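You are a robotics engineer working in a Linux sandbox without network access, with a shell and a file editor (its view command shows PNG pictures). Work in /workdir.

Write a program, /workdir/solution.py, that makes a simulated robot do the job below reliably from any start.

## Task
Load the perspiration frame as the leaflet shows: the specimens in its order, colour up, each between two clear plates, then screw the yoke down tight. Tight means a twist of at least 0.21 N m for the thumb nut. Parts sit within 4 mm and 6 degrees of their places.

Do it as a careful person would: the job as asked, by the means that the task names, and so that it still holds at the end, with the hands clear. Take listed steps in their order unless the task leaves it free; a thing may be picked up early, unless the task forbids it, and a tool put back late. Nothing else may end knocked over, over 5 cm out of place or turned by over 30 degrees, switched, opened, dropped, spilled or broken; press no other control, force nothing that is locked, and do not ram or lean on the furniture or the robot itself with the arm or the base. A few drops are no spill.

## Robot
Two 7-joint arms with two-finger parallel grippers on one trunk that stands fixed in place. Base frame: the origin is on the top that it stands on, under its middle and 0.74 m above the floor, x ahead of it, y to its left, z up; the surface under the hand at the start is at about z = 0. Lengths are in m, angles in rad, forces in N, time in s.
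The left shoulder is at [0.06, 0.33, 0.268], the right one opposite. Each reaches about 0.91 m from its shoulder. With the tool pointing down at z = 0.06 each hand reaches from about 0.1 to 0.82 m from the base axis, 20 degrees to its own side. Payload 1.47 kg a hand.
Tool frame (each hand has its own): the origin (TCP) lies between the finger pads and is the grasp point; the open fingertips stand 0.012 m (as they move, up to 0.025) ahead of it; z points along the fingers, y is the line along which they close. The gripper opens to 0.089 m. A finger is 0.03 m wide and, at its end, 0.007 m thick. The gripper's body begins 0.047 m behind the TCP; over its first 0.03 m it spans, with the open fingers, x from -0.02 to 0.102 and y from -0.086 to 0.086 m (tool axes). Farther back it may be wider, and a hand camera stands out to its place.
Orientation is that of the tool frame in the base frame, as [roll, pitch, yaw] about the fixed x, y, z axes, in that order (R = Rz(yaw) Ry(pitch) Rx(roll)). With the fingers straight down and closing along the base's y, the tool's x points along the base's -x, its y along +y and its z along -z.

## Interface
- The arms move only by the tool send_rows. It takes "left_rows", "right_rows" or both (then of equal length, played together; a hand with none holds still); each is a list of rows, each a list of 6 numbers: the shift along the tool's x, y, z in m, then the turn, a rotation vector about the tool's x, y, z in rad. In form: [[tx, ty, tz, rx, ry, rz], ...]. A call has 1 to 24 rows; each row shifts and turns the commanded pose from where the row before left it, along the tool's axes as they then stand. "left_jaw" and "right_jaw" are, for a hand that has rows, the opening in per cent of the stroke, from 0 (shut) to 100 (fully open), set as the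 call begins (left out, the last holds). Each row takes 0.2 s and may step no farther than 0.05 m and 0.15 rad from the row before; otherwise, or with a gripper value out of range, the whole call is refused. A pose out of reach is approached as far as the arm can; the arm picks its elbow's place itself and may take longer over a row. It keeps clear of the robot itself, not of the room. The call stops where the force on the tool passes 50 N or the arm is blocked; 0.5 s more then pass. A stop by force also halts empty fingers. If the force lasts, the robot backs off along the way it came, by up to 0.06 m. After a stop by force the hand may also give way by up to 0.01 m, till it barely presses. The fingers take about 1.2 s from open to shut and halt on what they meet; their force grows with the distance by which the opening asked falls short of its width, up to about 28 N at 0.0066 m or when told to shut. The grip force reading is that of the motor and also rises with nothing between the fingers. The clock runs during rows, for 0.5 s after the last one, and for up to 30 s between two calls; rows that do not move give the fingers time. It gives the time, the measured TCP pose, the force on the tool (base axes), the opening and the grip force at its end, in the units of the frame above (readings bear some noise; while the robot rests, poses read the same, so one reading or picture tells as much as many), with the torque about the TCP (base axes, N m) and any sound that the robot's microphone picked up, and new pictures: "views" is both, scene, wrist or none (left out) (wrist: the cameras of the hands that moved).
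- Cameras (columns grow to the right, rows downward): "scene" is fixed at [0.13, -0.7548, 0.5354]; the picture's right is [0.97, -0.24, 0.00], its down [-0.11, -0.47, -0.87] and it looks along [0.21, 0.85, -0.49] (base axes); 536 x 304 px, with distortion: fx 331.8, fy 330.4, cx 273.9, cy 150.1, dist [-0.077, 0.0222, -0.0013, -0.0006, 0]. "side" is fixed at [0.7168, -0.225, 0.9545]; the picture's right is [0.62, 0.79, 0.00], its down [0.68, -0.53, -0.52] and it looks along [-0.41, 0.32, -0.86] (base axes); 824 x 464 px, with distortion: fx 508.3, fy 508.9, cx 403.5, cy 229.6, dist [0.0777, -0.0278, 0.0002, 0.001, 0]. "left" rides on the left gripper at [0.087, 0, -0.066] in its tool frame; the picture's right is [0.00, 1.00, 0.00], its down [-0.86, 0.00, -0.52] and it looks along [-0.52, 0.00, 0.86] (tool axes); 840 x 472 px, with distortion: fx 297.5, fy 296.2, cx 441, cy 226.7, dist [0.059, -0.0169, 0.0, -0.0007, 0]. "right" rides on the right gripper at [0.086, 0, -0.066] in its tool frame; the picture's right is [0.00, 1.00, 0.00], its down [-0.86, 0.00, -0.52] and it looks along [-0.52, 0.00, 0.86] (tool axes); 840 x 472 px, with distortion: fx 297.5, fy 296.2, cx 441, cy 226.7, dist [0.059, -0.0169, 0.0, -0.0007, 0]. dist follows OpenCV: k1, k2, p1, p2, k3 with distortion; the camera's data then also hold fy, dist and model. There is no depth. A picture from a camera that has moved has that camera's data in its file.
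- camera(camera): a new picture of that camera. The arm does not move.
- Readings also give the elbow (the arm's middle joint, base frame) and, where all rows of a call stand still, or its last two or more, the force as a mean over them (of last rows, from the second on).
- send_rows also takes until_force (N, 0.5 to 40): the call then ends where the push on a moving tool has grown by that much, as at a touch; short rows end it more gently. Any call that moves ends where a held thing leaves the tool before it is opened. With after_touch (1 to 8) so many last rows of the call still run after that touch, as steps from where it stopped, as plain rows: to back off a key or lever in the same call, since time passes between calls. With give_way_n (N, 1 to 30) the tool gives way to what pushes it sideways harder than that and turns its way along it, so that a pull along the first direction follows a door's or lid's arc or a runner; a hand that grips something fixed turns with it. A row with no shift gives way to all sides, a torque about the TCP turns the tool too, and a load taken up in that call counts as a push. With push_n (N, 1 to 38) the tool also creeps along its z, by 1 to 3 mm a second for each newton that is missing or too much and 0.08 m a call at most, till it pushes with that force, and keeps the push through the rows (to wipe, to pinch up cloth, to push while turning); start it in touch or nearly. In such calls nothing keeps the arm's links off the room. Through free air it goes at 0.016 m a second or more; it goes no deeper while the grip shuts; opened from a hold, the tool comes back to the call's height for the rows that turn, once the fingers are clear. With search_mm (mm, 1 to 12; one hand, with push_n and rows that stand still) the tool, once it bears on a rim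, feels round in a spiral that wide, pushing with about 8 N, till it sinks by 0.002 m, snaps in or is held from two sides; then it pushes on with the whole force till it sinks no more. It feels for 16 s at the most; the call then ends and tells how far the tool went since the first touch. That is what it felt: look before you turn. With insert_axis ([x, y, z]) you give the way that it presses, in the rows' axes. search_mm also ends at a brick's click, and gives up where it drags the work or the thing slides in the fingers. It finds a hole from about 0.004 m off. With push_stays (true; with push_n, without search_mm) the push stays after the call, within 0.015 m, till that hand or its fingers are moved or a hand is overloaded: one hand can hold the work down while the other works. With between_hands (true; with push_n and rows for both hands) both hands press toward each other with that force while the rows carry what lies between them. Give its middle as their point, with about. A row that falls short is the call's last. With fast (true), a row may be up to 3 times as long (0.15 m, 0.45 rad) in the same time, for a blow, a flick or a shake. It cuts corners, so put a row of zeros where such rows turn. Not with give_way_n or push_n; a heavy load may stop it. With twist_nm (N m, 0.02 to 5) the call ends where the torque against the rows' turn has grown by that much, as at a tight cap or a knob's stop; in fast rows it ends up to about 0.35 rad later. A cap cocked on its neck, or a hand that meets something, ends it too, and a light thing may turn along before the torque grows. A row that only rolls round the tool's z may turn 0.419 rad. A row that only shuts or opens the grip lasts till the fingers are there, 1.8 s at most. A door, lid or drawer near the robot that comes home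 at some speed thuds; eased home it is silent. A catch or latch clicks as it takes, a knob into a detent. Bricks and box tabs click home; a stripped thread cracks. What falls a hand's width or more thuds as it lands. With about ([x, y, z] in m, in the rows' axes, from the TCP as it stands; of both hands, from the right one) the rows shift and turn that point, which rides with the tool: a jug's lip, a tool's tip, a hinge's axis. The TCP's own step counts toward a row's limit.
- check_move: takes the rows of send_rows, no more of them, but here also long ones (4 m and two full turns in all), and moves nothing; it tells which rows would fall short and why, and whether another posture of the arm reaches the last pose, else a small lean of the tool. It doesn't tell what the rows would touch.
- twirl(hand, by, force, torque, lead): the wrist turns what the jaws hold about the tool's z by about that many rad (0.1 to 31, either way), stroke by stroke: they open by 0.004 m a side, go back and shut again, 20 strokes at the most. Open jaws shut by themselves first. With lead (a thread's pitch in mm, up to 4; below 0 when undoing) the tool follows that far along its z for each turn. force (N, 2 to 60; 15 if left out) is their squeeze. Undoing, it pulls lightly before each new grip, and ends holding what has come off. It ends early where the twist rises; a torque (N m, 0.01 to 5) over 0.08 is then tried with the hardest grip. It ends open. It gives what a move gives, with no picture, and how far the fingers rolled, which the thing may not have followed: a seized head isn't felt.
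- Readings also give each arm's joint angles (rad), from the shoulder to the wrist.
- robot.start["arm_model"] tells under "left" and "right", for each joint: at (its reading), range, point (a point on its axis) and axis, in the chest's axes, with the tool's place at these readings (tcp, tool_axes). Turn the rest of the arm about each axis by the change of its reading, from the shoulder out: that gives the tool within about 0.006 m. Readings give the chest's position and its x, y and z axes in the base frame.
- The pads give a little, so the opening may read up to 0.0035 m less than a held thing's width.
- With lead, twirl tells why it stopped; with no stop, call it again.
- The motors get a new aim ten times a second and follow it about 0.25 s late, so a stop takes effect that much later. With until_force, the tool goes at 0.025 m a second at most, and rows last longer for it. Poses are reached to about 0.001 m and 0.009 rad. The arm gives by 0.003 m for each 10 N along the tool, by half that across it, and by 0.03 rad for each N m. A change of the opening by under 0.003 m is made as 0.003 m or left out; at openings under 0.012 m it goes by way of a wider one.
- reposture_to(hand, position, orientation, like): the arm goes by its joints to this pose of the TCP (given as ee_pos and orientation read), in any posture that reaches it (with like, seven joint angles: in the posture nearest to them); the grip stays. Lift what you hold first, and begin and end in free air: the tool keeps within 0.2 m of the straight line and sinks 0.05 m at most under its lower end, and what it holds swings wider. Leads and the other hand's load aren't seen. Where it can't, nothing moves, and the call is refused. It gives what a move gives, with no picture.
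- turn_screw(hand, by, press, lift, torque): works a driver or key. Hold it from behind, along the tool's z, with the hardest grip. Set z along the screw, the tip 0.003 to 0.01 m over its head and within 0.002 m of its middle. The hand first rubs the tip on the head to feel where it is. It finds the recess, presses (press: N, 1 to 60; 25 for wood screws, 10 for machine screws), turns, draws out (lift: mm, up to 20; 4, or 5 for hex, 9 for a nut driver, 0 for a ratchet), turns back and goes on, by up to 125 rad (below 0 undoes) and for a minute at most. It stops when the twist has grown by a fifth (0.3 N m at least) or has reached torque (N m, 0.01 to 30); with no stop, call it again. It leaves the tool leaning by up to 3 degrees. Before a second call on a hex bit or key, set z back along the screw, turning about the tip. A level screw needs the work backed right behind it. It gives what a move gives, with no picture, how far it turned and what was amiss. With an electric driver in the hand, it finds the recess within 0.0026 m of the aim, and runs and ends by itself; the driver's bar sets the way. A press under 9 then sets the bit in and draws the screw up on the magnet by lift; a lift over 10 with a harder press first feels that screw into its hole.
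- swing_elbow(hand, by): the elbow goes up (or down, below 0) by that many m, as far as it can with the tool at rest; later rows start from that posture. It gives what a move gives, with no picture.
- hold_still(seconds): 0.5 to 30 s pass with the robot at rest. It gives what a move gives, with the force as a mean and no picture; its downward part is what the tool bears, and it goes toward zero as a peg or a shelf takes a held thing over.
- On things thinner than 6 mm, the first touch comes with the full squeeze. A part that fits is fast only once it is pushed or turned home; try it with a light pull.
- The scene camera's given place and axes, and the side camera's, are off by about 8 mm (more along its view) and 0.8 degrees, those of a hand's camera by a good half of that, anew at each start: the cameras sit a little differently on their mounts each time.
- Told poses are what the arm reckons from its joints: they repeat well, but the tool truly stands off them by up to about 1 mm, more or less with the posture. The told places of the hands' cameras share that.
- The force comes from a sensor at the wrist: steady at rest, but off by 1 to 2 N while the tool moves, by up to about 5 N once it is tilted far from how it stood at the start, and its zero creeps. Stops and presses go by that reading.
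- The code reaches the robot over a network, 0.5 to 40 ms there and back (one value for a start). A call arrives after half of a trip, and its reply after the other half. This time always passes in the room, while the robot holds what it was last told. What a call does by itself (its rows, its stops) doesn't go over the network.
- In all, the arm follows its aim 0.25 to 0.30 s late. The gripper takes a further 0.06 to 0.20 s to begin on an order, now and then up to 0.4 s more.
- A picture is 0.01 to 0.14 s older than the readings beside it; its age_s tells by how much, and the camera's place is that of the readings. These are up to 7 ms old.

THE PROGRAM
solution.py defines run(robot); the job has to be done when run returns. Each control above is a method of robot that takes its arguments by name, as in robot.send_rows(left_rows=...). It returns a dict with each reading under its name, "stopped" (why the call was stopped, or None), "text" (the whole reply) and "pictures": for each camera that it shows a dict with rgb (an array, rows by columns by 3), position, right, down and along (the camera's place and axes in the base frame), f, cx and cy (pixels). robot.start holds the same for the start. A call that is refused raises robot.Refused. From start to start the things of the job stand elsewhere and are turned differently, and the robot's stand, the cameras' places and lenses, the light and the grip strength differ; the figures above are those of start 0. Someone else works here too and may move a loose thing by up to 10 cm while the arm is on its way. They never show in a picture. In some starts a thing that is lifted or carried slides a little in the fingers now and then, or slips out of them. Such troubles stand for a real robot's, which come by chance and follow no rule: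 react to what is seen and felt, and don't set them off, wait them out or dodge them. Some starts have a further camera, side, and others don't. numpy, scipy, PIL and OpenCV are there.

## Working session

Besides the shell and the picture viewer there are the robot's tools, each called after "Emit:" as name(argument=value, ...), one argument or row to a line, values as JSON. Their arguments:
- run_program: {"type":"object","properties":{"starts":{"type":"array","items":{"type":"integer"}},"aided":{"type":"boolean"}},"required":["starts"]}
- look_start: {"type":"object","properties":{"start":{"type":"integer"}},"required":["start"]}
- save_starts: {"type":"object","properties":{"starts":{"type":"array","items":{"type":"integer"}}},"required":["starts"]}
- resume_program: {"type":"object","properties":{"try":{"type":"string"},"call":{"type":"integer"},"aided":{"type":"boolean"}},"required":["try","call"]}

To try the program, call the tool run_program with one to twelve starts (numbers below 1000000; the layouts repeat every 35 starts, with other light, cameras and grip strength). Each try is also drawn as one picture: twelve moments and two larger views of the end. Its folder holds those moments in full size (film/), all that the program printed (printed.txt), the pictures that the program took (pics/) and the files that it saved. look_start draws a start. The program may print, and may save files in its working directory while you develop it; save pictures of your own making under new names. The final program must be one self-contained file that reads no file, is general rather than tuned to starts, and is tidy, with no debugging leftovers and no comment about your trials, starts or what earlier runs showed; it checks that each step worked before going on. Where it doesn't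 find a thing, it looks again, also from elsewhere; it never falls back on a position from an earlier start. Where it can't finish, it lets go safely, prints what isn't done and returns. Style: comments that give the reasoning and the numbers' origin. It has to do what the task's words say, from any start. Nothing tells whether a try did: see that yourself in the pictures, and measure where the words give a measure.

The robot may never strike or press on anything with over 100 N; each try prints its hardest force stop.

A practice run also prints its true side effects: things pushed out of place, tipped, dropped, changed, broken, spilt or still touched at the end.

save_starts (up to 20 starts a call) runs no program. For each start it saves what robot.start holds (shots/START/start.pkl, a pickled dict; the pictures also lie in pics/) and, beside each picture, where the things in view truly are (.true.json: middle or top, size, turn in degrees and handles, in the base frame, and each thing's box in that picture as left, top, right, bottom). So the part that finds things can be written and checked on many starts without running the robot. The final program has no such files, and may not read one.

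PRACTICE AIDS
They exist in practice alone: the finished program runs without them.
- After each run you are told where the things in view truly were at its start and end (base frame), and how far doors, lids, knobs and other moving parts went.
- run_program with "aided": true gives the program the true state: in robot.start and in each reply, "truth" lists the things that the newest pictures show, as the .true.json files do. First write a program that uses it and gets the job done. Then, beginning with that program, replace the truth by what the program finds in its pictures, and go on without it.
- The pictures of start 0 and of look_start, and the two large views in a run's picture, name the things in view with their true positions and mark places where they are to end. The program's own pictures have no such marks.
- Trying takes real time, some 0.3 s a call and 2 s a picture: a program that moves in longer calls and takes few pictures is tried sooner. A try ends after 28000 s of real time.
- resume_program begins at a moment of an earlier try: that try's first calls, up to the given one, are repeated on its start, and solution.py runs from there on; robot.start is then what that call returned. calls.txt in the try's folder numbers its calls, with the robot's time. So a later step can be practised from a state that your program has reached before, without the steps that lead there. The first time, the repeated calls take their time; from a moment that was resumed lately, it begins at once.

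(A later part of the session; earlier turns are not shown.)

```bash
cd /workdir; cat dev/t_v.py; grep -E "camera" runs/031_start15/calls.txt | sed -n '/^20[0-9]/p;/^21[0-9]/p' | cut -c1-80; grep -E "camera" runs/031_start32/calls.txt | sed -n '/^15[0-9]/p;/^16[0-9]/p' | cut -c1-80;  grep -E "camera" runs/031_start10/calls.txt | sed -n '/^23[0-9]/p;/^24[0-9]/p;/^32[0-9]/p;/^33[0-9]/p' | cut -c1-80; sed -n '/^\[2[3-9][0-9]\]/p' runs/031_start10/log.txt | grep -v -E "IK|cand" | cut -c1-200
```

```text
import sys; sys.path.insert(0,'/workdir/dev')
from t_show import *
# usage: t_v.py out run:call run:call ...
ims=[]; R={}
for a in sys.argv[2:]:
    r,n=a.split(':'); d='/workdir/runs/'+r
    if d not in R: R[d]=load_run(d)
    v=R[d][int(n)]; im=cv2.imread(v.file); cv2.putText(im,a,(5,20),0,.6,(0,255,255),2); ims.append(im)
while len(ims)%2: ims.append(ims[0]*0)
cv2.imwrite('/workdir/view/'+sys.argv[1]+'.png',np.vstack([np.hstack(ims[i:i+2]) for i in range(0,len(ims),2)]))
211 289.8 s camera
214 294.0 s camera
218 301.2 s camera
156 259.2 s camera
159 263.5 s camera
163 271.9 s camera
240 448.9 s camera
243 456.1 s camera
247 466.2 s camera
330 602.7 s camera
333 606.3 s camera
337 616.1 s camera
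[235]   NOTE the clear plate has slipped out of the fingers
[235]   DROPPED clear plate [ 458.2 -152.    89.1 -179.6   10.8    0.6]
[247]   frame 0.98 [ 0.4  0.  -0.3  0. ] | true [-0.5  0.4] foot 0.4 yaw 0.1 tilt 0
[247]   RECOVER clear plate 1.04 [-0.4  0.2 21.8] [-1. -2.] | true [-0.1  0.1] foot -0.4 yaw 0.3 tilt 0
[247] LAY clear plate
[252]   size clear plate 0.77 [-0.4  1.7 -1.2 -0.1  1.8  0.6] | true [ 0.5 -0.6] foot 1.2 yaw -0.3 tilt 0
[254]   size clear plate 0.79 [ 0.2 -0.3  0.2  0.1 -0.1 -0.1] | true [ 0.5 -0.2] foot -0.2 yaw -0.3 tilt 0
[256]   low False [-0.5  0.2 -0.1 -0.2  0.1  0.1]
[261]   aim 0.9 [ 0.1 -0.5 -0.1  0.  -0.2 -0.2] 0.94 [ 0.2 -0.5 -0.1  0.1 -0.3 -0.3] | true [-0.2  0.2] foot -0.4 yaw 0.3 tilt 0
[261]   frame 1.0 [ 0.4  0.1  0.3 -0.3] | true [-0.9  0.3] foot 0.1 yaw 0.3 tilt 0
[270]     z 78.8 [-1.26 -0.36  0.  ] [-0.02  0.05 -0.03] [0. 0. 0.]
[285]     z 25.4 [-0.01  0.1   2.4 ] [-0.02 -0.07  0.01] [-0.5 -0.1 -0.2]
[285]   lowered [-0.5  0.6  4.9  0.2 -0.1 -0.1]
[288]   laid | true [-0.9  0.3] foot -0.3 yaw 0.3 tilt 0
[289]   frame 0.98 [-0.4 -0.2 -0.4  0. ] | true [-0.5  0.5] foot 0.5 yaw 0.3 tilt 0
[289]   inspect 0.67 [-1.2 10.5  0.5  0.   0.  -0.4] | true [-0.6 -0.1] foot -0.0 yaw 0.7 tilt 0
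[289]   RECOVER specimen is off
[289]   holds [(np.float64(2.5), [0.0, 0.0, -0.0, 0.0]), (np.float64(2.5), [3.142, 0.0, -0.0, 0.0]), (np.float64(2.36), [0.0, -0.014, -0.0, 0.0])]
[296]   low False [ 0.2 -0.1  0.2  0.2  0.3  0.3]
```

```bash
cd /workdir; cat dev/p2a_view.py dev/p2c_fit.py dev/p2d_fallen.py
```

```text
# ----------------------------------------------------------------------------------------------
# Pictures
# ----------------------------------------------------------------------------------------------
class View:
    """A picture of a hand camera. Colours are kept as logarithms, so that a contrast reads
    the same in bright and in dim light."""

    def __init__(self, arm, picture):
        self.arm, self.tool = arm, arm.pose
        self.focus = np.array([picture["f"], picture["fy"]])
        self.middle = np.array([picture["cx"], picture["cy"]])
        self.lens = picture["dist"]
        self.log = np.log(cv2.GaussianBlur(picture["rgb"].astype(np.float32), (0, 0), 0.7) + 12)
        self.free = np.ones(self.log.shape[:2], np.float32)      # 0 where something hides the top
        self.free[440:] = 0                                      # the palm
        spare = 0.001 if arm.calibrated else 0.006               # the mount is some 4 mm off
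        inner, tip = arm.gap / 2 - spare, fingertip(arm.gap) + spare
        for side in (1, -1):
            for front, back in (((0.008, 0.0), (0.016, 0.045)), ((0.02, 0.043), (0.04, 0.064))):
                self.hide(apply(self.tool, [(x, side * (inner + y), tip - behind)
                                            for thick, behind in (front, back)
                                            for x in (-0.016, 0.016)
                                            for y in (0, thick + 2 * spare)]))

    @property
    def camera(self):
        return self.tool @ self.arm.mount

    def project(self, points, camera=None):
        """The pixels of points; far outside the picture for those that the lens can't see."""
        seen = apply(inverse(self.camera if camera is None else camera), points)
        x, y = np.moveaxis(seen[..., :2] / np.maximum(seen[..., 2:], 1e-3), -1, 0)
        k1, k2, p1, p2, k3 = self.lens
        r2 = np.minimum(x * x + y * y, 3.0)
        swell = 1 + r2 * (k1 + r2 * (k2 + r2 * k3))
        bent = np.stack([x * swell + 2 * p1 * x * y + p2 * (r2 + 2 * x * x),
                         y * swell + 2 * p2 * x * y + p1 * (r2 + 2 * y * y)], -1)
        return np.clip(bent * self.focus + self.middle, -5000, 5000)

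    def hull(self, points):
        return cv2.convexHull(np.rint(self.project(points)).astype(np.int32))

    def hide(self, points):
        cv2.fillConvexPoly(self.free, self.hull(points), 0)

    def without(self, boxes):
        view = copy.copy(self)
        view.free = self.free.copy()
        for box in boxes:
            view.hide(box)
        return view

    def read(self, pixels):
        """The colours at a grid of pixels, with the tint taken off, and which of them count."""
        pixels = pixels.astype(np.float32)
        colours = cv2.remap(self.log, pixels, None, cv2.INTER_LINEAR,
                            borderMode=cv2.BORDER_REPLICATE)
        return colours - self.arm.cast, cv2.remap(self.free, pixels, None, cv2.INTER_LINEAR) > 0.99

    def patch(self, pose, xs, ys, z=0.0):
        """What is seen on a grid in the plane of a pose."""
        x, y = np.meshgrid(xs, ys)
        return self.read(self.project(apply(pose, np.stack([x, y, np.full_like(x, z)], -1))))


def hue(colours):
    """A colour without its brightness, as a complex number: the angle is the hue (red at 0,
    green at 120 degrees, blue at 240) and the size tells how strong it is."""
    return colours @ np.exp(2j * np.pi / 3 * np.arange(3)).astype(np.complex64)


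# ----------------------------------------------------------------------------------------------
# Measuring a part to a fraction of a millimetre
# ----------------------------------------------------------------------------------------------
def circle(x, z, radius, count):
    angles = np.arange(count) * 2 * np.pi / count
    ring = np.c_[np.cos(angles), np.sin(angles), 0 * angles]
    return (x, 0, z) + radius * ring, ring


def wireframe(kind, eye):
    """Points on the edges of a part that show from eye (given in the part's axes), and the
    level direction square to the edge at each. The chamfer shows as part of a side. A side
    that faces the eye ends at its foot, which the eye can't make out on a clear plate."""
    if kind is NUT:
        foot, outward = circle(0, NUT_HUB, kind.width / 2, 40)
        top = circle(0, kind.thickness - 0.0002, kind.width / 2 - kind.chamfer, 40)[0]
        facing = ((eye - foot) * outward).sum(1, keepdims=True) > 0
        pieces = [(np.where(facing, foot, top), outward),
                  circle(0, kind.thickness, NUT_BORE / 2, 32)]
        return tuple(np.vstack(a) for a in zip(*pieces))
    pieces = []
    for axis, sign in itertools.product((0, 1), (1, -1)):
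        out, run = np.roll((kind.length / 2, kind.width / 2), -axis)
        outward, along = sign * np.eye(3)[axis], np.eye(3)[1 - axis]
        count = 44 if kind is FRAME else 24         # of a loaded frame only the corners may show
        line = out * outward + np.linspace(-1, 1, count)[:, None] * (run - 0.002) * along
        top = line + (0, 0, kind.thickness) - kind.chamfer * outward
        foot = line + (0, 0, kind.chamfer)
        sight = eye - out * outward
        spread = sight @ outward / (sight @ sight) * kind.thickness    # the side's width in rad
        if spread <= 0 or kind is PLATE:
            edges = [top]
        else:       # under four pixels apart, the two edges blur into one
            edges = [top, foot] if spread > 0.013 else [(top + foot) / 2]
        pieces += [(edge, np.tile(outward, (len(edge), 1))) for edge in edges]
    if kind is YOKE:
        pieces += [circle(x, kind.thickness, YOKE_BORE / 2, 16) for x in (STUD_X, -STUD_X)]
    return tuple(np.vstack(a) for a in zip(*pieces))


class Edges:
    """How sharply the colour changes across a part's outline, for each point of the outline
    and each offset from it in half pixels."""

    def __init__(self, view, kind, pose, spans):
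        eye = apply(inverse(pose), view.camera[:3, 3])
        points, outward = wireframe(kind, eye)
        pixels = view.project(apply(pose, points))
        along = view.project(apply(pose, points + 1e-4 * np.cross(outward, (0, 0, 1)))) - pixels
        along /= np.linalg.norm(along, axis=1, keepdims=True) + 1e-9
        across = along[:, ::-1] * (1, -1)        # outward, for a part seen from above
        # Pixels across the edge for each m or rad that the part moves by.
        rates = np.stack([((view.project(apply(pose @ nudge(step), points)) - pixels) * across)
                          .sum(1) / 1e-4 for step in 1e-4 * np.eye(6)], 1)
        self.reach = int(2 * min(70, (np.abs(rates) @ spans).max()) + 24)
        offsets = np.arange(-self.reach - 2, self.reach + 3) / 2
        lines = pixels[:, None] + offsets[:, None] * across[:, None]
        reads = [view.read(lines + k * along[:, None]) for k in (-1.5, 0, 1.5)]
        colours = np.mean([np.exp(c) for c, _ in reads], axis=0)
        free = reads[1][1][:, 4:] & reads[1][1][:, :-4]
        fall = colours[:, :-4] - colours[:, 4:]
        self.slope = np.linalg.norm(fall, axis=-1) * free
        if kind in SPECIMENS:       # mostly where its colour ends: steel may glint beside it
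            self.slope = 1.5 * np.abs(hue(fall)) * free + 0.2 * self.slope
        elif kind is PLATE:         # a side that shows is darker than the face
            self.slope *= (fall.sum(-1) > 0) | (((eye - points) * outward).sum(1) < 0)[:, None]
        # Grain makes steps of up to 4 % of the brightness; a plate's edge makes 10 to 30 %.
        step = np.maximum(self.slope / np.linalg.norm(colours[:, 2:-2], axis=-1) - 0.04, 0)
        ridge = self.slope >= cv2.dilate(self.slope, np.ones((1, 5)))
        self.ridges = (ridge * step / (step + 0.06)).astype(np.float32)
        if kind in SPECIMENS:       # its stitches make edges too, but with webbing beyond them
            webbing = has_hue(np.log(colours[:, 2:-2]), kind.hue, 0.2, 20).astype(np.float32)
            self.ridges *= np.roll(cv2.blur(webbing, (13, 1)), -12, 1) < 0.4
        self.shown = free[:, self.reach]
        self.points, self.outward, self.pixels = points, outward, pixels
        self.across, self.rates = across, rates

    def best_change(self, spans, blur):
        """The change of pose, from a grid, that brings the most points onto edges. Returns
        the grid's steps as well."""
        steps = blur / np.percentile(np.abs(self.rates), 90, axis=0).clip(1)
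        axes = [np.arange(-n, n + 1) * step for step, n in zip(steps, np.rint(spans / steps))]
        changes = np.stack(np.meshgrid(*axes), -1).reshape(-1, 6).astype(np.float32)
        spread = np.max([np.roll(self.ridges, k, 1) * (1 - (k / (2 * blur + 1)) ** 2)
                         for k in range(-2 * blur, 2 * blur + 1)], axis=0)
        spread[:, [0, -1]] = 0
        score = np.zeros(len(changes))
        for profile, rate in zip(spread, self.rates):
            score += profile.take(np.rint(2 * changes @ rate).astype(int) + self.reach, mode="clip")
        score -= 2 * ((changes / np.maximum(spans, steps)) ** 2).sum(1)     # ties go to the nearer
        return changes[score.argmax()], steps

    def offsets(self, within=2.5):
        """The offset in pixels of the clearest edge close to each point, and its weight."""
        near = np.arange(-int(2 * within), int(2 * within) + 1)
        weighed = self.ridges[:, self.reach + near] * (1 - (near / (2 * within + 1)) ** 2)
        rows, at = np.arange(len(weighed)), self.reach + near[weighed.argmax(1)]
        before, top, after = (self.slope[rows, at + k] for k in (-1, 0, 1))
        between_cells = 0.5 * (before - after) / np.minimum(before - 2 * top + after, -1e-6)
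        return (at - self.reach + between_cells.clip(-1, 1)) / 2, weighed.max(1) * self.shown


def polish(views, kind, pose, play):
    """Draw a part's outline onto the edges next to it, by least squares within the play. Returns
    the pose and the share of the outline that bears it out."""
    moved, play = np.zeros(6), np.array(play, float)
    for tolerance in (4.0, 2.5, 1.5, 1.0, 0.8):
        edges = [Edges(view, kind, pose, np.zeros(6)) for view in views]
        offsets, weights = np.hstack([e.offsets(tolerance + 1.5) for e in edges])
        weights = weights / (1 + (offsets / tolerance) ** 2) ** 2
        rates = np.vstack([e.rates for e in edges]) * play
        normal = rates.T * weights @ rates + np.eye(6)
        change = np.linalg.solve(normal, rates.T @ (weights * offsets) - moved)
        pose, moved = pose @ nudge(change * play), moved + change
    # Both the length and the width have to be borne out, by eight points each at the least.
    hits = (np.abs(offsets) < 1.2) & (weights > 0.12)
    groups = np.vstack([e.shown[:, None] & (np.abs(e.outward[:, :2]) > 0.7) for e in edges]).T
    return pose, min(hits[group].sum() / max(8, group.sum()) for group in groups)


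def measure(view, kind, pose, spans, play=(0,) * 6):
    """Fit a part's outline to a view. The pose may be off by spans (shifts and turns in the
    part's axes), which a grid is searched for, and by the smaller play."""
    spans, play = np.array(spans, float), np.maximum(spans, play)
    for blur in (3, 1):
        change, steps = Edges(view, kind, pose, spans).best_change(spans, blur)
        pose, spans = pose @ nudge(change), np.minimum(spans, 1.5 * steps)
    return polish([view], kind, pose, play)


def fit_mount(arm, views, poses):
    """The camera's place on the tool with which the frame's outline, as fitted in each view
    by itself, comes out at one level place in all of them. Returns the two places, and what
    is left of the misfit in pixels."""
    marks = []
    for view, pose in zip(views, poses):
        edges = Edges(view, FRAME, pose, np.zeros(6))
        offsets, weights = edges.offsets()
        good = (weights > 0.3) & (np.abs(offsets) < 1.2)
        seen = edges.pixels + offsets[:, None] * edges.across
        # A fit may have the frame either way round.
        turn = flat_pose(0, 0, 0, np.pi * np.rint((heading(pose) - heading(poses[0])) / np.pi))
        marks.append((view, apply(turn, edges.points[good]), seen[good], edges.across[good]))

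    def misfit(unknown):
        frame, mount = flat_pose(*unknown[6:8], 0, unknown[8]), arm.mount @ nudge(unknown[:6])
        errors = [((view.project(apply(frame, points), view.tool @ mount) - seen) * across).sum(1)
                  for view, points, seen, across in marks]
        # The mount is off by some 4 mm and 0.4 degrees. The two dozen points of a side share
        # the arm's own error of half a pixel, so against that each is worth only 2.5 pixels.
        return np.concatenate(errors + [2.5 * unknown[:6] / np.repeat((0.004, 0.007), 3)])

    guess = np.r_[np.zeros(6), poses[0][:2, 3], heading(poses[0])]
    result = least_squares(misfit, guess, x_scale=0.001)
    return (arm.mount @ nudge(result.x[:6]), flat_pose(*result.x[6:8], 0, result.x[8]),
            np.percentile(np.abs(result.fun), 80))


# ----------------------------------------------------------------------------------------------
# Finding a part that has fallen, and may lie tilted on anything
# ----------------------------------------------------------------------------------------------
FOUND = 1.2


class Clues:
    """What a view says for and against poses of a part, as maps that are quick to read."""

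    def __init__(self, view, kind, others):
        self.view, self.kind = view, kind
        colours = view.log - view.arm.cast
        strength = np.abs(hue(colours))
        if kind is PLATE:           # against it speaks only the bare top; the rest may shine through
            bare = (strength < 0.08) & (colours.mean(-1) < view.arm.shade + 0.35)
            face = np.where(has_hue(colours, kind.hue, 0.08, 20) & (strength < 0.5), 1, -0.1 - bare)
        elif kind is PRESSURE_PLATE:
            face = np.where(strength < 0.1, (colours.mean(-1) - view.arm.shade) / 0.5 - 0.4, -1)
        else:
            face = np.where(has_hue(colours, kind.hue, 0.25), 1, -1)
        ceiling = np.ones(face.shape, np.float32)
        for box in others:          # their colours are accounted for
            cv2.fillConvexPoly(ceiling, view.hull(box), 0.1)
        self.face = face.clip(-1, ceiling).astype(np.float32) * view.free
        self.dark = np.clip((view.arm.shade - colours.mean(-1)) / 0.2, -1, 1) * (strength < 0.1)
        slopes = np.stack([cv2.Sobel(view.log, -1, 1 - axis, axis, scale=0.25) for axis in (0, 1)])
        turned = [np.linalg.norm(np.tensordot((-np.sin(a), np.cos(a)), slopes, 1), axis=-1) / 3 ** 0.5
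                  for a in np.arange(8) * np.pi / 8]
        free = cv2.erode(view.free, np.ones((3, 3)))
        self.sharp = [np.clip((turned[k] - 0.7 * turned[k - 4] - 0.03) / 0.08, 0, 1) * free
                      for k in range(8)]
        self.edges = None
        along = np.linspace(-0.4, 0.4, 6) * (0.4 if kind is NUT else 1)     # four short tangents
        outline = [(side, k) for side in (-0.5, 0.5) for k in along]
        outline += [(k, side) for side, k in outline]
        inside = list(itertools.product(along, (-0.3, 0.3)))
        self.points = np.c_[np.array(outline + inside) * (kind.length, kind.width),
                            np.full(36, kind.thickness)]
        if kind is PRESSURE_PLATE:
            self.points = np.vstack([self.points, [(x, 0, BOSS_TOP) for x in (BOSS_X, -BOSS_X)]])

    def blur(self, radius):
        wide = np.ones((2 * (radius // 2) + 1,) * 2)
        self.edges = np.stack([cv2.GaussianBlur(cv2.dilate(edge, wide), (0, 0), radius / 2)
                               for edge in self.sharp])

    def score(self, places, turns):
        """Up to 1 for an outline that lies on edges of its own direction, and as much for a
        face that covers the part's colour and no other."""
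        pixels = self.view.project(self.points @ turns.transpose(0, 2, 1) + places[:, None])
        column, row = np.rint(pixels).astype(int).clip(0, np.subtract(self.face.shape, 1)[::-1]).T
        runs = pixels[:, 5:24:6] - pixels[:, 0:24:6]
        direction = np.rint(np.arctan2(runs[..., 1], runs[..., 0]) * 8 / np.pi).astype(int) % 8
        sides = self.edges[direction.T.repeat(6, 0), row[:24], column[:24]].reshape(4, 6, -1).mean(1)
        sight = self.view.camera[:3, 3] - places
        facing = (turns[:, :, 2] * sight).sum(1) / np.linalg.norm(sight, axis=1)
        face = self.face[row[24:36], column[24:36]].mean(0)
        if self.kind is PRESSURE_PLATE:
            face = (face + self.dark[row[36:], column[36:]].mean(0)) / 2
        return (0.75 * sides.mean(0) + 0.25 * sides.min(0) + face) * facing.clip(0.01) ** 0.5


def locate(views, kind, place, others, ground, hints):
    """The pose of a part within 0.15 m of a place that all the views agree on, or None. Random
    poses that keep above the ground are scored on blurred edges, and the best of them climb on
    ever sharper ones. The hints are likely poses, which are weighed in any case."""
    clues = [Clues(view, kind, others) for view in views]
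    dice = np.random.default_rng(0)
    underside = np.array(list(itertools.product(*np.outer((kind.length, kind.width),
                                                          (-0.5, 0, 0.5)), [0])))

    def height(places, turns):
        points = underside @ turns.transpose(0, 2, 1) + places[:, None]
        return (points[..., 2] - ground(points)).min(1)

    def score(places, turns):
        return sum(clue.score(places, turns) for clue in clues) / len(clues)

    count = 50000
    tilts = dice.normal(size=(count, 3)) * dice.choice((0.03, 0.2, 0.5), (count, 1)) * (1, 1, 0)
    yaws = dice.uniform(0, np.pi, (count, 1)) * (0, 0, 1)
    turns = (Rotation.from_rotvec(tilts) * Rotation.from_rotvec(yaws)).as_matrix()
    places = np.c_[place[:2] + dice.uniform(-0.15, 0.15, (count, 2)), np.zeros(count)]
    places[:, 2] = 0.07 * dice.random(count) ** 3 - height(places, turns)
    for radius, keep, step in ((9, 240, 0.006), (5, 120, 0.003), (3, 60, 0.002), (1, 40, 0.001)):
        for clue in clues:
            clue.blur(radius)
        best = np.argsort(-score(places, turns))[:keep]
        places, turns = places[best], turns[best]
        for _ in range(10):
            moves = dice.normal(size=(keep, 24, 6)) * step * dice.random((keep, 24, 1))
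            moves[:, 0] = 0
            spins = Rotation.from_rotvec(moves[..., 3:].reshape(-1, 3) * (45, 25, 20))
            turns = turns.repeat(24, 0) @ spins.as_matrix()
            places = (places[:, None] + moves[..., :3]).reshape(-1, 3)
            places[:, 2] += np.maximum(0, -0.002 - height(places, turns))
            best = score(places, turns).reshape(keep, 24).argmax(1) + 24 * np.arange(keep)
            places, turns = places[best], turns[best]
    poses = list(hints)
    for k in np.argsort(-score(places, turns)):
        if all(np.linalg.norm(places[k] - p[:3, 3]) + 0.05 * np.linalg.norm(turns[k, :, 2] - p[:3, 2])
               > 0.004 for p in poses):
            poses.append(make_pose(places[k], turns[k]))
    found = []
    for pose in poses[:len(hints) + 8]:
        pose, support = polish(views, kind, pose, (.002, .002, .002, .05, .03, .03 * (kind is not NUT)))
        single = pose[None, :3, 3], pose[None, :3, :3]
        log('    cand', round(support, 2), round(score(*single)[0], 2), six(pose)[:3], np.degrees(np.arcsin(pose[2, :2])))  #DBG
        if height(*single) > -0.003:
            found.append(Part(kind, pose, support + score(*single)[0], fallen=True))
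    return max(found, key=lambda part: part.score, default=None)
```

```bash
cd /workdir; python3 dev/t_v.py a 031_start15:211 031_start15:218 031_start32:156 031_start32:163 031_start10:330 031_start10:337; sed -n '/^\[1[3-5][0-9]\]/p' runs/031_start32/log.txt | grep -v -E "IK|cand" | cut -c1-200;  sed -n '/^31[6-9] /p;/^32[0-9] /p;/^33[7-9] /p;/^34[0-9] /p' runs/031_start10/trace.txt | cut -c1-150; sed -n '/^\[2[0-3][0-9]\]/p' runs/031_start10/log.txt | grep -v -E "IK|cand" | cut -c1-200;  sed -n '/^\[1[5-9][0-9]\]/p' runs/031_start10/log.txt | grep -v -E "IK|cand" | cut -c1-200
```

```text
[135]   frame 0.62 [-1.3 -0.4  1.7 -0.1] | true [1.8 0.6] foot -1.7 yaw 0.1 tilt 0
[135]   RECOVER red specimen 2.93 [-169.1  -28.9    7.1] [-9.  1.] | true [-0.6 -0.9] foot -8.8 yaw 0.4 tilt 10
[135] LAY red specimen
[135]   holds [(np.float64(2.29), [0.0, 0.0, -0.0, -0.0]), (np.float64(2.28), [0.0, 0.0, -0.0, -0.058]), (np.float64(2.26), [0.0, 0.0, -0.0, -0.116])]
[145]   low False [-0.2  0.4  2.1  0.2  0.  -0. ]
[151]   NOTE the red specimen has slipped out of the fingers
[151]   DROPPED red specimen [ 241.8 -209.1  136.  -175.7   38.9   -0.2]
318 send l 16 {'left_jaw': 60.742407199100114} t585.5 [ 457.9 -162.7  139.8] [0.1 0.9 0.6] gap 54.0 [ 0.7   0.65  0.26  1.4  -0.18  1.11 -2.28] 
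319 send l 5 {} t587.1 [ 456.5 -163.2   71.8] [0.5 0.9 0.6] gap 54.0 [ 0.7   0.74  0.26  1.46 -0.2   0.97 -2.27] 
320 send l 3 {} t588.2 [ 457.7 -162.7   66.9] [0.  0.9 0.7] gap 54.0 [ 0.7   0.74  0.25  1.47 -0.21  0.95 -2.26] 
321 send l 10 {'until_force': 3.5} t590.7 [ 457.6 -163.6   41.9] [0.  0.6 0.8] gap 54.0 [ 0.73  0.78  0.22  1.48 -0.2   0.91 -2.26] 
322 send l 7 {'until_force': 3.5} t592.4 [ 457.7 -163.2   41.1] [-0.2  1.1  1.7] gap 54.0 [ 0.72  0.79  0.23  1.47 -0.2   0.91 -2.27] stopped in row 6
323 send l 6 {'until_force': 3.5} t593.9 [ 457.7 -163.4   41.1] [0.3 1.1 1.9] gap 54.0 [ 0.72  0.78  0.23  1.48 -0.2   0.9  -2.27] stopped in row 5 (l
324 send l 3 {} t595.0 [ 457.7 -163.5   41.9] [0.2 0.5 0.8] gap 54.0 [ 0.72  0.78  0.23  1.48 -0.2   0.9  -2.27] 
325 send l 1 {'left_jaw': 35.9952101891045} t596.7 [ 457.4 -165.3   46. ] [ 0.7 -0.5  2.8] gap 30.0 [ 0.72  0.78  0.23  1.47 -0.2   0.91 -2.27] stoppe
326 send l 1 {'left_jaw': 60.742407199100114} t597.6 [ 457.4 -165.2   45.7] [0.3 0.8 0.7] gap 54.0 [ 0.72  0.78  0.23  1.47 -0.2   0.91 -2.27] 
327 send l 5 {} t599.1 [ 457.5 -165.1  139.5] [0.1 0.8 0.7] gap 54.0 [ 0.7   0.65  0.26  1.4  -0.18  1.1  -2.28] 
329 send l 10 {'left_jaw': 100.0} t602.7 [ 457.2 -162.9  189.5] [-0.1  0.6  0.7] gap 88.8 [ 0.69  0.68  0.29  1.21 -0.13  1.34 -2.32] 
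339 send l 16 {'left_jaw': 60.742407199100114} t624.9 [ 459.5 -158.1  140.2] [0.1 0.8 0.5] gap 54.0 [ 1.07  0.65 -0.25  1.4   0.16  1.12  0.66] 
340 send l 5 {} t626.5 [ 458.9 -157.3   70.9] [0.3 0.6 0.7] gap 54.0 [ 1.05  0.73 -0.22  1.47  0.18  0.97  0.64] 
341 send l 3 {} t627.6 [ 460.2 -158.1   66. ] [0.  0.8 0.6] gap 54.0 [ 1.05  0.74 -0.22  1.46  0.18  0.96  0.64] 
342 send l 10 {'until_force': 3.5} t630.1 [ 459.3 -157.5   41.1] [0.1 0.5 0.8] gap 54.0 [ 1.05  0.78 -0.21  1.47  0.19  0.92  0.64] 
343 send l 7 {'until_force': 3.5} t631.8 [ 459.7 -158.3   40.5] [0.  1.  1.5] gap 54.0 [ 1.05  0.79 -0.21  1.47  0.18  0.92  0.65] stopped in row 6 (l
344 send l 3 {} t633.0 [ 459.8 -157.9   41.8] [0.1 0.6 0.6] gap 54.0 [ 1.04  0.78 -0.21  1.47  0.18  0.92  0.65] 
345 send l 1 {'left_jaw': 35.99530038288952} t634.3 [ 459.9 -159.3   45.5] [-0.6  0.2  5.7] gap 32.1 [ 1.05  0.78 -0.21  1.47  0.18  0.93  0.65] 
346 send l 1 {'left_jaw': 60.742407199100114} t635.8 [ 459.9 -159.3   45.7] [0.2 0.8 0.4] gap 54.0 [ 1.05  0.78 -0.21  1.47  0.18  0.93  0.65] 
347 send l 5 {} t637.3 [ 459.2 -157.4  140.2] [0.1 0.6 0.7] gap 54.0 [ 1.05  0.65 -0.23  1.4   0.14  1.12  0.67] 
349 send l 16 {'left_jaw': 100.0} t642.8 [ 458.3 -160.6  187.3] [0.  0.7 0.4] gap 88.8 [ 1.22  0.69 -0.46  1.24  0.2   1.31  1.91] 
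[200]   NOTE the clear plate has slipped out of the fingers
[200]   DROPPED clear plate [203.9 118.7 140.2 125.2 129.1   0.2]
[212]   RECOVER clear plate 2.51 [ 284.5 -240.3   11.2] [-1.  0.] | true [-0.7 -0. ] foot 1.0 yaw -0.5 tilt 0
[212] LAY clear plate
[212]   holds [(np.float64(2.5), [0.0, 0.0, -0.0, -0.0]), (np.float64(2.5), [3.142, 0.0, -0.0, -0.0]), (np.float64(2.36), [0.0, 0.014, -0.0, -0.0])]
[219]   low False [-0.1  0.4  1.8  0.2  0.2 -0.4]
[224]   aim 0.45 [-0.9 -0.1 -0.3 -0.1  0.1 -0.1] 0.74 [-0.3  0.6 -2.6  0.1  0.4 -0. ] | true [ 0.2 -0.3] foot -0.0 yaw -0.1 tilt 1
[224]   frame 1.0 [-0.2 -0.3  0.2  0. ] | true [-0.1  0.4] foot 0.1 yaw 0.1 tilt 0
[235]   NOTE the clear plate has slipped out of the fingers
[235]   DROPPED clear plate [ 458.2 -152.    89.1 -179.6   10.8    0.6]
[157]     slid False [741.9 -66.1  38.8] [-0.4 -0.3 -0.4]
[161]   size red specimen 1.0 [ 1.3 -1.9  0.4 -0.2  0.7 -0.4] | true [-0.6 -0.6] foot -0.0 yaw 0.1 tilt 0
[163]   size red specimen 1.0 [ 0.4 -0.1 -0.6 -0.3  0.1 -0. ] | true [-1.  -0.5] foot 0.6 yaw 0.1 tilt 0
[165]   low False [-0.4  0.4  0.3  0.2  0.1  0.1]
[170]   aim 0.96 [ 0.4  0.7 -0.6 -0.1 -0.1  0. ] 0.96 [ 0.6  0.7 -0.8 -0.4 -0.3  0. ] | true [-0.4 -0.9] foot 0.3 yaw 0.2 tilt 0
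[170]   frame 0.97 [ 0.1  0.2  0.2 -0. ] | true [ 0.  -0.1] foot -0.2 yaw 0.1 tilt 0
[187]     z 18.2 [1.19 0.95 5.1 ] [-0.03 -0.08  0.01] [0. 0. 0.]
[187]   lowered [-0.4 -0.3  0.6 -0.2 -0.1 -0.1]
[190]   laid | true [-0.9 -1.2] foot -0.2 yaw 0.1 tilt 0
[191]   frame 0.98 [ 0.3 -0.1 -0.4  0. ] | true [-0.3  0.1] foot 0.2 yaw 0.1 tilt 0
[191]   inspect 0.88 [-0.4 -0.4 -1.1  0.   0.  -0.1] | true [-0.7 -0.6] foot 1.3 yaw 0.2 tilt 0
[191] LAY clear plate
[194]   size clear plate 0.88 [3.1 6.6 0.6 0.1 0.2 1.8] | true [-0.6  0.6] foot -0.6 yaw 0.2 tilt 0
[196]   size clear plate 0.83 [ 0.1 -0.2 -0.3  0.4  0.3 -0.1] | true [-0.7  0.8] foot 0.3 yaw 0.3 tilt 0
[198]   low False [ 0.1 -0.2  0.1 -0.  -0.1 -0. ]
```

View /workdir/view/a.png

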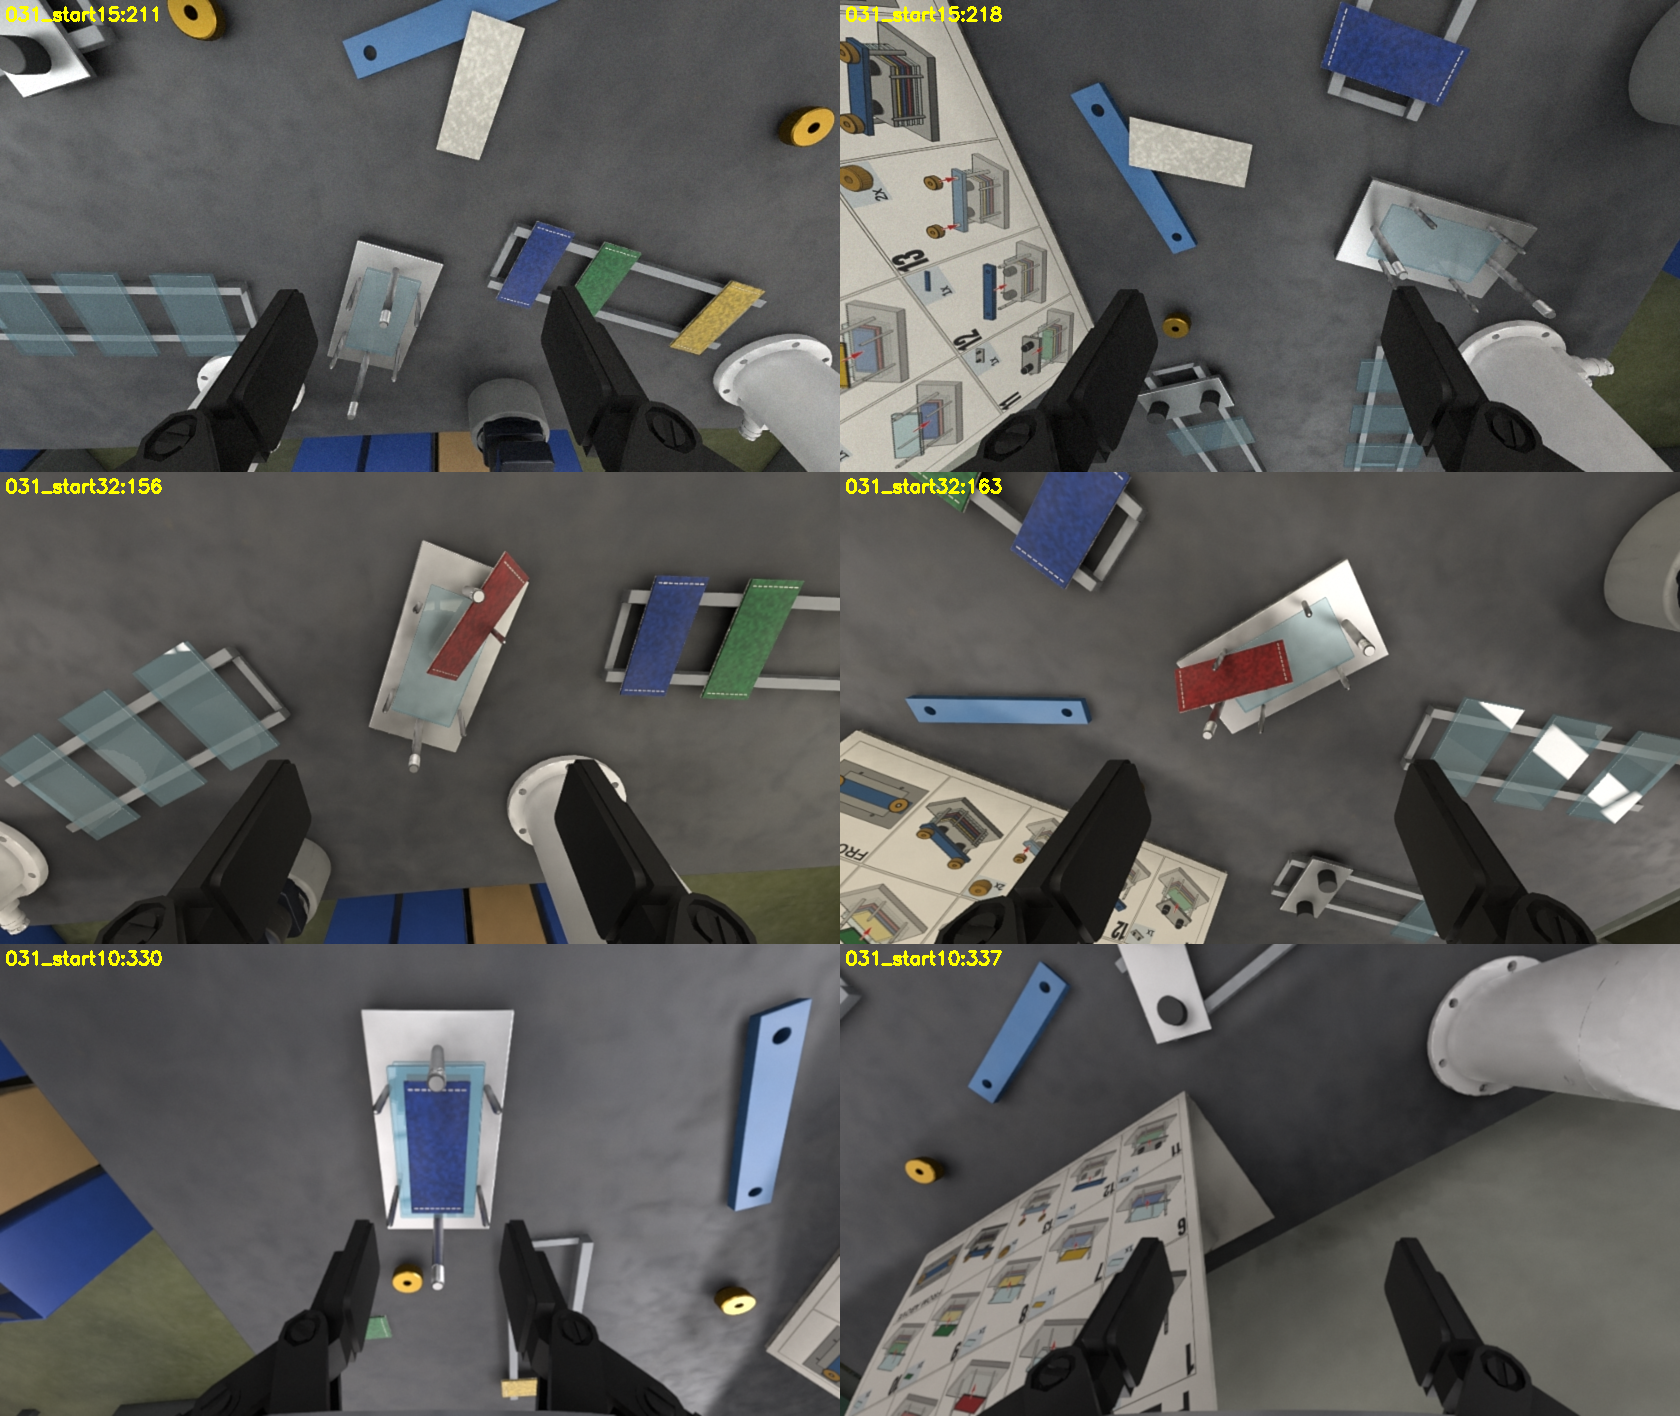

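```bash
cd /workdir; f() { awk -v a=$2 -v b=$3 '{s=$0; sub(/^ *\[/,"",s); n=s+0; if (n>=a && n<=b) print}' runs/031_start$1/log.txt | grep -v -E "cand|    z " | cut -c1-190; }; echo 32; f 32 163 229 | head -40; echo 28; f 28 770 840 | head -50; echo 4; grep -B6 -A2 "falls short" runs/031_start4/log.txt | cut -c1-190; echo 21; f 21 570 640 | head -30; ls runs/031_start10/pics | wc -l; grep -c camera runs/031_start10/calls.txt; grep -n "def load_run" -A16 dev/t_show.py
```

```text
32
[163]   frame 0.86 [ 1.   0.2 -1.5 -0.1] | true [0.8 0.3] foot -0.1 yaw 0.2 tilt 0
[163]   RECOVER red specimen 2.39 [-41.4  14.   32.3] [ -0. -44.] | true [-0.1 -0.6] foot -13.4 yaw -0.2 tilt 44
[163] LAY red specimen
[163]   holds [(np.float64(-0.07), [3.142, 0.03, 0.267, -0.0]), (np.float64(-0.07), [0.0, 0.03, 0.267, -0.0]), (np.float64(-0.22), [0.0, 0.03, 0.0, -0.0])]
  [164] check:  9: the arm would meet the other arm; short by 0.022 m and 0.0 rad; another
  [165] check:  9: the arm would meet the other arm; short by 0.022 m and 0.0 rad; another
  [166] check:  9: the arm would meet the other arm; short by 0.011 m and 0.0 rad; no clea
  [167] check:  9: the arm would meet the other arm; short by 0.011 m and 0.0 rad; no clea
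[167]   reposture left [ 1.28 -0.72 -0.    2.65 -0.    1.22 -2.55] inf 2.5
  [171] check:  9: the arm would meet the other arm; short by 0.011 m and 0.0 rad; another
  [172] check:  9: the arm would meet the other arm; short by 0.011 m and 0.0 rad; another
  [173] check:  7: the arm would meet the other arm; short by 0.04 m and 0.367 rad; no cle
  [174] check:  7: the arm would meet the other arm; short by 0.04 m and 0.367 rad; no cle
[174]   reposture left [ 1.28 -0.72 -0.    2.65 -0.    1.22  0.6 ] inf 2.5
  [178] check:  9: the arm would meet the other arm; short by 0.011 m and 0.0 rad; no clea
  [179] check:  9: the arm would meet the other arm; short by 0.011 m and 0.0 rad; no clea
  [180] check:  9: the arm would meet the other arm; short by 0.011 m and 0.0 rad; another
  [181] check:  9: the arm would meet the other arm; short by 0.011 m and 0.0 rad; another
[181]   reposture left [ 0.52 -0.89  0.59  2.62  0.46  1.34  0.13] inf 2.5
  [185] check:  9: the arm would meet the other arm; short by 0.008 m and 0.0 rad; another
  [186] check:  9: the arm would meet the other arm; short by 0.008 m and 0.0 rad; another
  [187] check:  9: the arm would meet the other arm; short by 0.01 m and 0.0 rad; no clear
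  [188] check:  9: the arm would meet the other arm; short by 0.01 m and 0.0 rad; no clear
[188]   reposture left [ 0.52 -0.89  0.59  2.62  0.46  1.34 -3.01] inf 2.5
  [191] reposture left [ 0.52 -0.89  0.59  2.62  0.46  1.34 -3.01] [0.585, -0.859, 0.548, 2.625, 0.422, 1.319, -2.965]
  [192] check:  9: the arm would meet the other arm; short by 0.016 m and 0.0 rad; no clea
  [193] check:  9: the arm would meet the other arm; short by 0.016 m and 0.0 rad; no clea
  [194] check:  9: the arm would meet the other arm; short by 0.016 m and 0.0 rad; no clea
  [195] check:  9: the arm would meet the other arm; short by 0.016 m and 0.0 rad; no clea
[195]   holds [(np.float64(-0.07), [3.142, 0.03, 0.267, -0.0]), (np.float64(-0.07), [0.0, 0.03, 0.267, -0.0]), (np.float64(-0.22), [0.0, 0.03, 0.0, -0.0])]
[198]   reposture right [ 1.39 -0.24 -0.77  2.21  2.96 -1.11  1.4 ] inf 1.4
  [205] check:  9: the arm would meet the robot's body; short by 0.036 m and 0.0 rad; no c
  [206] check:  9: the arm would meet the robot's body; short by 0.037 m and 0.0 rad; no c
  [207] check:  9: the arm would meet the robot's body; short by 0.036 m and 0.0 rad; no c
  [208] check:  9: the arm would meet the robot's body; short by 0.036 m and 0.0 rad; no c
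  [209] check:  9: the arm would meet the robot's body; short by 0.037 m and 0.0 rad; no c
  [210] check:  9: the arm would meet the robot's body; short by 0.037 m and 0.0 rad; no c
[210]   reposture right [ 1.39 -0.24 -0.77  2.21  2.96 -1.11 -1.75] inf 1.4
  [214] check:  9: the arm would meet the robot's body; short by 0.036 m and 0.0 rad; no c
  [215] check:  9: the arm would meet the robot's body; short by 0.036 m and 0.0 rad; no c
28
  [770] check:  1: the arm would meet the other arm; short by 0.008 m and 0.0 rad; another
  [771] check:  1: the arm would meet the other arm; short by 0.008 m and 0.0 rad; another
  [772] check:  1: the arm would meet the other arm; short by 0.008 m and 0.0 rad; another
  [773] check:  1: the arm would meet the other arm; short by 0.008 m and 0.0 rad; another
  [774] check:  1: the arm would meet the other arm; short by 0.008 m and 0.0 rad; another
[775]   IK right 3 [ 0.81  0.2   0.67  2.14 -0.15  0.85  0.26] [ 0.78  0.05  0.7   1.99 -0.02  1.11  0.17] [ 0.81  0.2   0.67  2.14 -0.15  0.85  0.26]
[775]   NOTE the right hand falls short
[776]   NOTE the right hand falls short
[777]   NOTE the right hand falls short
[778]   NOTE the right hand falls short
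  [779] check:  1: the arm would meet the other arm; short by 0.008 m and 0.0 rad; another
  [780] check:  1: the arm would meet the other arm; short by 0.008 m and 0.0 rad; another
  [781] check:  1: the arm would meet the other arm; short by 0.008 m and 0.0 rad; another
  [782] check:  1: the arm would meet the other arm; short by 0.008 m and 0.0 rad; another
  [783] check:  1: the arm would meet the other arm; short by 0.088 m and 0.0 rad; another
  [784] check:  1: the arm would meet the other arm; short by 0.008 m and 0.0 rad; another
[784]   reposture right [-1.1  -0.72 -0.    2.65 -0.    1.22  2.34] inf 0.0
  [785] check:  1: the arm would meet the other arm; short by 0.008 m and 0.0 rad; another
  [786] check:  1: the arm would meet the other arm; short by 0.008 m and 0.0 rad; another
  [787] check:  1: the arm would meet the other arm; short by 0.008 m and 0.0 rad; another
  [788] check:  1: the arm would meet the other arm; short by 0.008 m and 0.0 rad; another
  [789] check:  1: the arm would meet the other arm; short by 0.008 m and 0.0 rad; another
  [790] check:  1: the arm would meet the other arm; short by 0.008 m and 0.0 rad; another
[791]   IK right 3 [ 0.81  0.2   0.67  2.14 -0.15  0.85  0.26] [ 0.78  0.05  0.7   1.99 -0.02  1.11  0.17] [ 0.81  0.2   0.67  2.14 -0.15  0.85  0.26]
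  [792] check:  1: the arm would meet the other arm; short by 0.008 m and 0.0 rad; another
  [793] check:  1: the arm would meet the other arm; short by 0.008 m and 0.0 rad; another
  [794] check:  1: the arm would meet the other arm; short by 0.008 m and 0.0 rad; another
  [795] check:  1: the arm would meet the other arm; short by 0.008 m and 0.0 rad; another
  [796] check:  1: the arm would meet the other arm; short by 0.008 m and 0.0 rad; another
  [797] check:  1: the arm would meet the other arm; short by 0.008 m and 0.0 rad; another
[797]   reposture right [-0.9  -0.72 -0.    2.65 -0.    1.22  2.34] inf 0.0
  [798] check:  1: the arm would meet the other arm; short by 0.008 m and 0.0 rad; another
  [799] check:  1: the arm would meet the other arm; short by 0.008 m and 0.0 rad; another
  [800] check:  1: the arm would meet the other arm; short by 0.008 m and 0.0 rad; another
  [801] check:  1: the arm would meet the other arm; short by 0.008 m and 0.0 rad; another
  [802] check:  1: the arm would meet the other arm; short by 0.008 m and 0.0 rad; another
  [803] check:  1: the arm would meet the other arm; short by 0.008 m and 0.0 rad; another
[804]   IK right 3 [ 0.81  0.2   0.67  2.14 -0.15  0.85  0.26] [ 0.78  0.05  0.7   1.99 -0.02  1.11  0.17] [ 0.81  0.2   0.67  2.14 -0.15  0.85  0.26]
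  [805] check:  1: the arm would meet the other arm; short by 0.008 m and 0.0 rad; another
  [806] check:  1: the arm would meet the other arm; short by 0.008 m and 0.0 rad; another
  [807] check:  1: the arm would meet the other arm; short by 0.008 m and 0.0 rad; another
  [808] check:  1: the arm would meet the other arm; short by 0.008 m and 0.0 rad; another
  [809] check:  1: the arm would meet the other arm; short by 0.008 m and 0.0 rad; another
  [810] check:  1: the arm would meet the other arm; short by 0.008 m and 0.0 rad; another
[810]   reposture right [ 0.   -0.72 -0.    2.65 -0.    1.22  2.34] inf 0.0
  [811] check:  1: the arm would meet the other arm; short by 0.008 m and 0.0 rad; another
  [812] check:  1: the arm would meet the other arm; short by 0.008 m and 0.0 rad; another
  [813] check:  1: the arm would meet the other arm; short by 0.008 m and 0.0 rad; another
  [814] check:  1: the arm would meet the other arm; short by 0.008 m and 0.0 rad; another
  [815] check:  1: the arm would meet the other arm; short by 0.008 m and 0.0 rad; another
4
[709]     cand 0.75 1.93 [725.2  35.2  -0.6] [  0.1  -12.81]
[709]     cand 0.67 1.95 [726.3  34.5  -0.4] [-18.52  -0.31]
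[709]   RECOVER thumb nut 1.36 [ 102.1 -224.3   -1.2] [-0. -0.] | true [ 6.2 -4.9] foot 0.2 yaw -0.9 tilt 0
[712]   NOTE slide thumb nut False [-11.92   4.93   0.  ] [718.2  41.2  44.3 165.4 -34.7  42.2] [ 0.2   0.55  0.23  1.75 -0.29  0.37  0.21] | true [ 6.2 -4.9] foot 0.2 yaw -0.9 tilt 0
[716]     slid True [705.4  45.4  40.9] [0.3 0.6 0.3]
[720]   size thumb nut 0.88 [ 19.  -10.3  -1.6  -0.3  -0.2   0. ] | true [0.2 0.4] foot 1.8 yaw -0.9 tilt 0
[721]   NOTE the left hand falls short
[724]   frame 1.0 [-2.  -2.1 -0.7  0.1] | true [-0.1 -0.2] foot -0.2 yaw 0.5 tilt 0
[724] LAY nut
21
[579]   RECOVER clear plate 2.5 [ -30.3 -289.5   -3.4] [ 0. -2.] | true [0.4 1.1] foot 0.4 yaw 0.3 tilt 180
[579] LAY clear plate
[579]   holds [(np.float64(2.5), [0.0, 0.0, 0.0, 0.0]), (np.float64(2.5), [3.142, 0.0, 0.0, 0.0]), (np.float64(2.36), [0.0, 0.014, 0.0, 0.0])]
[579]   holds [(np.float64(2.5), [0.0, 0.0, 0.0, 0.0]), (np.float64(2.5), [3.142, 0.0, 0.0, 0.0]), (np.float64(2.36), [0.0, 0.014, 0.0, 0.0])]
[579]   NOTE the clear plate is out of reach
[581]   reposture right [ 1.79 -0.79 -0.4   2.64 -0.3   1.27 -1.53] inf 0.0
  [584] reposture right [ 0.91 -0.81 -0.46  2.63 -0.34  1.29  0.6 ] [0.86, -0.799, -0.415, 2.635, -0.312, 1.276, 0.569]
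  [586] check:  6: the arm would meet the other arm; short by 0.03 m and 0.017 rad; no cle
  [587] check:  6: the arm would meet the other arm; short by 0.03 m and 0.017 rad; no cle
  [588] check:  6: the arm would meet the other arm; short by 0.007 m and 0.0 rad; no clea
  [589] check:  6: the arm would meet the other arm; short by 0.007 m and 0.0 rad; no clea
  [590] check:  6: the arm would meet the other arm; short by 0.023 m and 0.017 rad; anoth
  [591] check:  6: the arm would meet the other arm; short by 0.022 m and 0.017 rad; anoth
[591]   reposture right [ 1.08 -0.73  0.18  2.64  0.13  1.23 -1.94] inf 0.0
  [595] check:  6: the arm would meet the other arm; short by 0.031 m and 0.017 rad; no cl
  [596] check:  6: the arm would meet the other arm; short by 0.031 m and 0.017 rad; no cl
  [597] check:  6: the arm would meet the other arm; short by 0.008 m and 0.0 rad; no clea
  [598] check:  6: the arm would meet the other arm; short by 0.008 m and 0.0 rad; no clea
  [599] check:  6: the arm would meet the other arm; short by 0.023 m and 0.017 rad; anoth
  [600] check:  6: the arm would meet the other arm; short by 0.024 m and 0.017 rad; anoth
[600]   reposture right [ 0.46 -0.94  0.65  2.61  0.52  1.38 -2.33] inf 0.0
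  [604] check:  6: the arm would meet the other arm; short by 0.031 m and 0.017 rad; no cl
  [605] check:  6: the arm would meet the other arm; short by 0.031 m and 0.017 rad; no cl
  [606] check:  6: the arm would meet the other arm; short by 0.007 m and 0.0 rad; no clea
  [607] check:  6: the arm would meet the other arm; short by 0.007 m and 0.0 rad; no clea
  [608] check:  6: the arm would meet the other arm; short by 0.023 m and 0.017 rad; anoth
  [609] check:  6: the arm would meet the other arm; short by 0.024 m and 0.017 rad; anoth
  [610] check:  7: the arm would meet the other arm; short by 0.056 m and 0.209 rad; anoth
  [611] check:  7: the arm would meet the other arm; short by 0.051 m and 0.192 rad; anoth
[612]   reposture right [ 0.74 -0.8   0.43  2.63  0.31  1.27  1.79] 1.1 0.0
340
166
4:def load_run(d):
5-    vs=run_views(g,d)
6-    for a in {v.arm for v in vs}:
7-        m=top_colour([v for v in vs if v.arm is a and v.meta['tag']=='look_around']); a.cast=m-m.mean(); a.shade=m.mean()
8-    for l in open(d+'/log.txt' if os.path.exists(d+'/log.txt') else d+'/printed.txt'):
9-        m=re.search(r'calibrated (\w+) \S+ \[(.*?)\]',l)
10-        if m:
11-            x=np.array(m[2].split(),float); a=[v.arm for v in vs if v.arm.side==m[1]][0]; a.mount=a.mount@nudge(np.r_[x[:3]/1000,np.radians(x[3:])])
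12-    return {v.meta['n']:v for v in vs}
13-def crop(v,items,box=(270,10),k=2,size=(300,400)):
14-    im=cv2.resize(bgr(v),None,fx=k,fy=k,interpolation=cv2.INTER_CUBIC)
15-    for kd,p in items: draw(im,v,kd,p,k)
16-    return im[k*box[1]:k*(box[1]+size[1]),k*box[0]:k*(box[0]+size[0])]
17-def load_resumed(d,sd,n):
18-    """views of a resumed try; sd,n: folder and key of the dumped state"""
19-    S=pickle.load(open(sd+'/states.pkl','rb'))[n]; L=pickle.load(open(d+'/log.pkl','rb')); rd=dict(S['start'])
20-    arms={c:Arm(Fake(S['start']),rd,c) for c in('left','right')}
```

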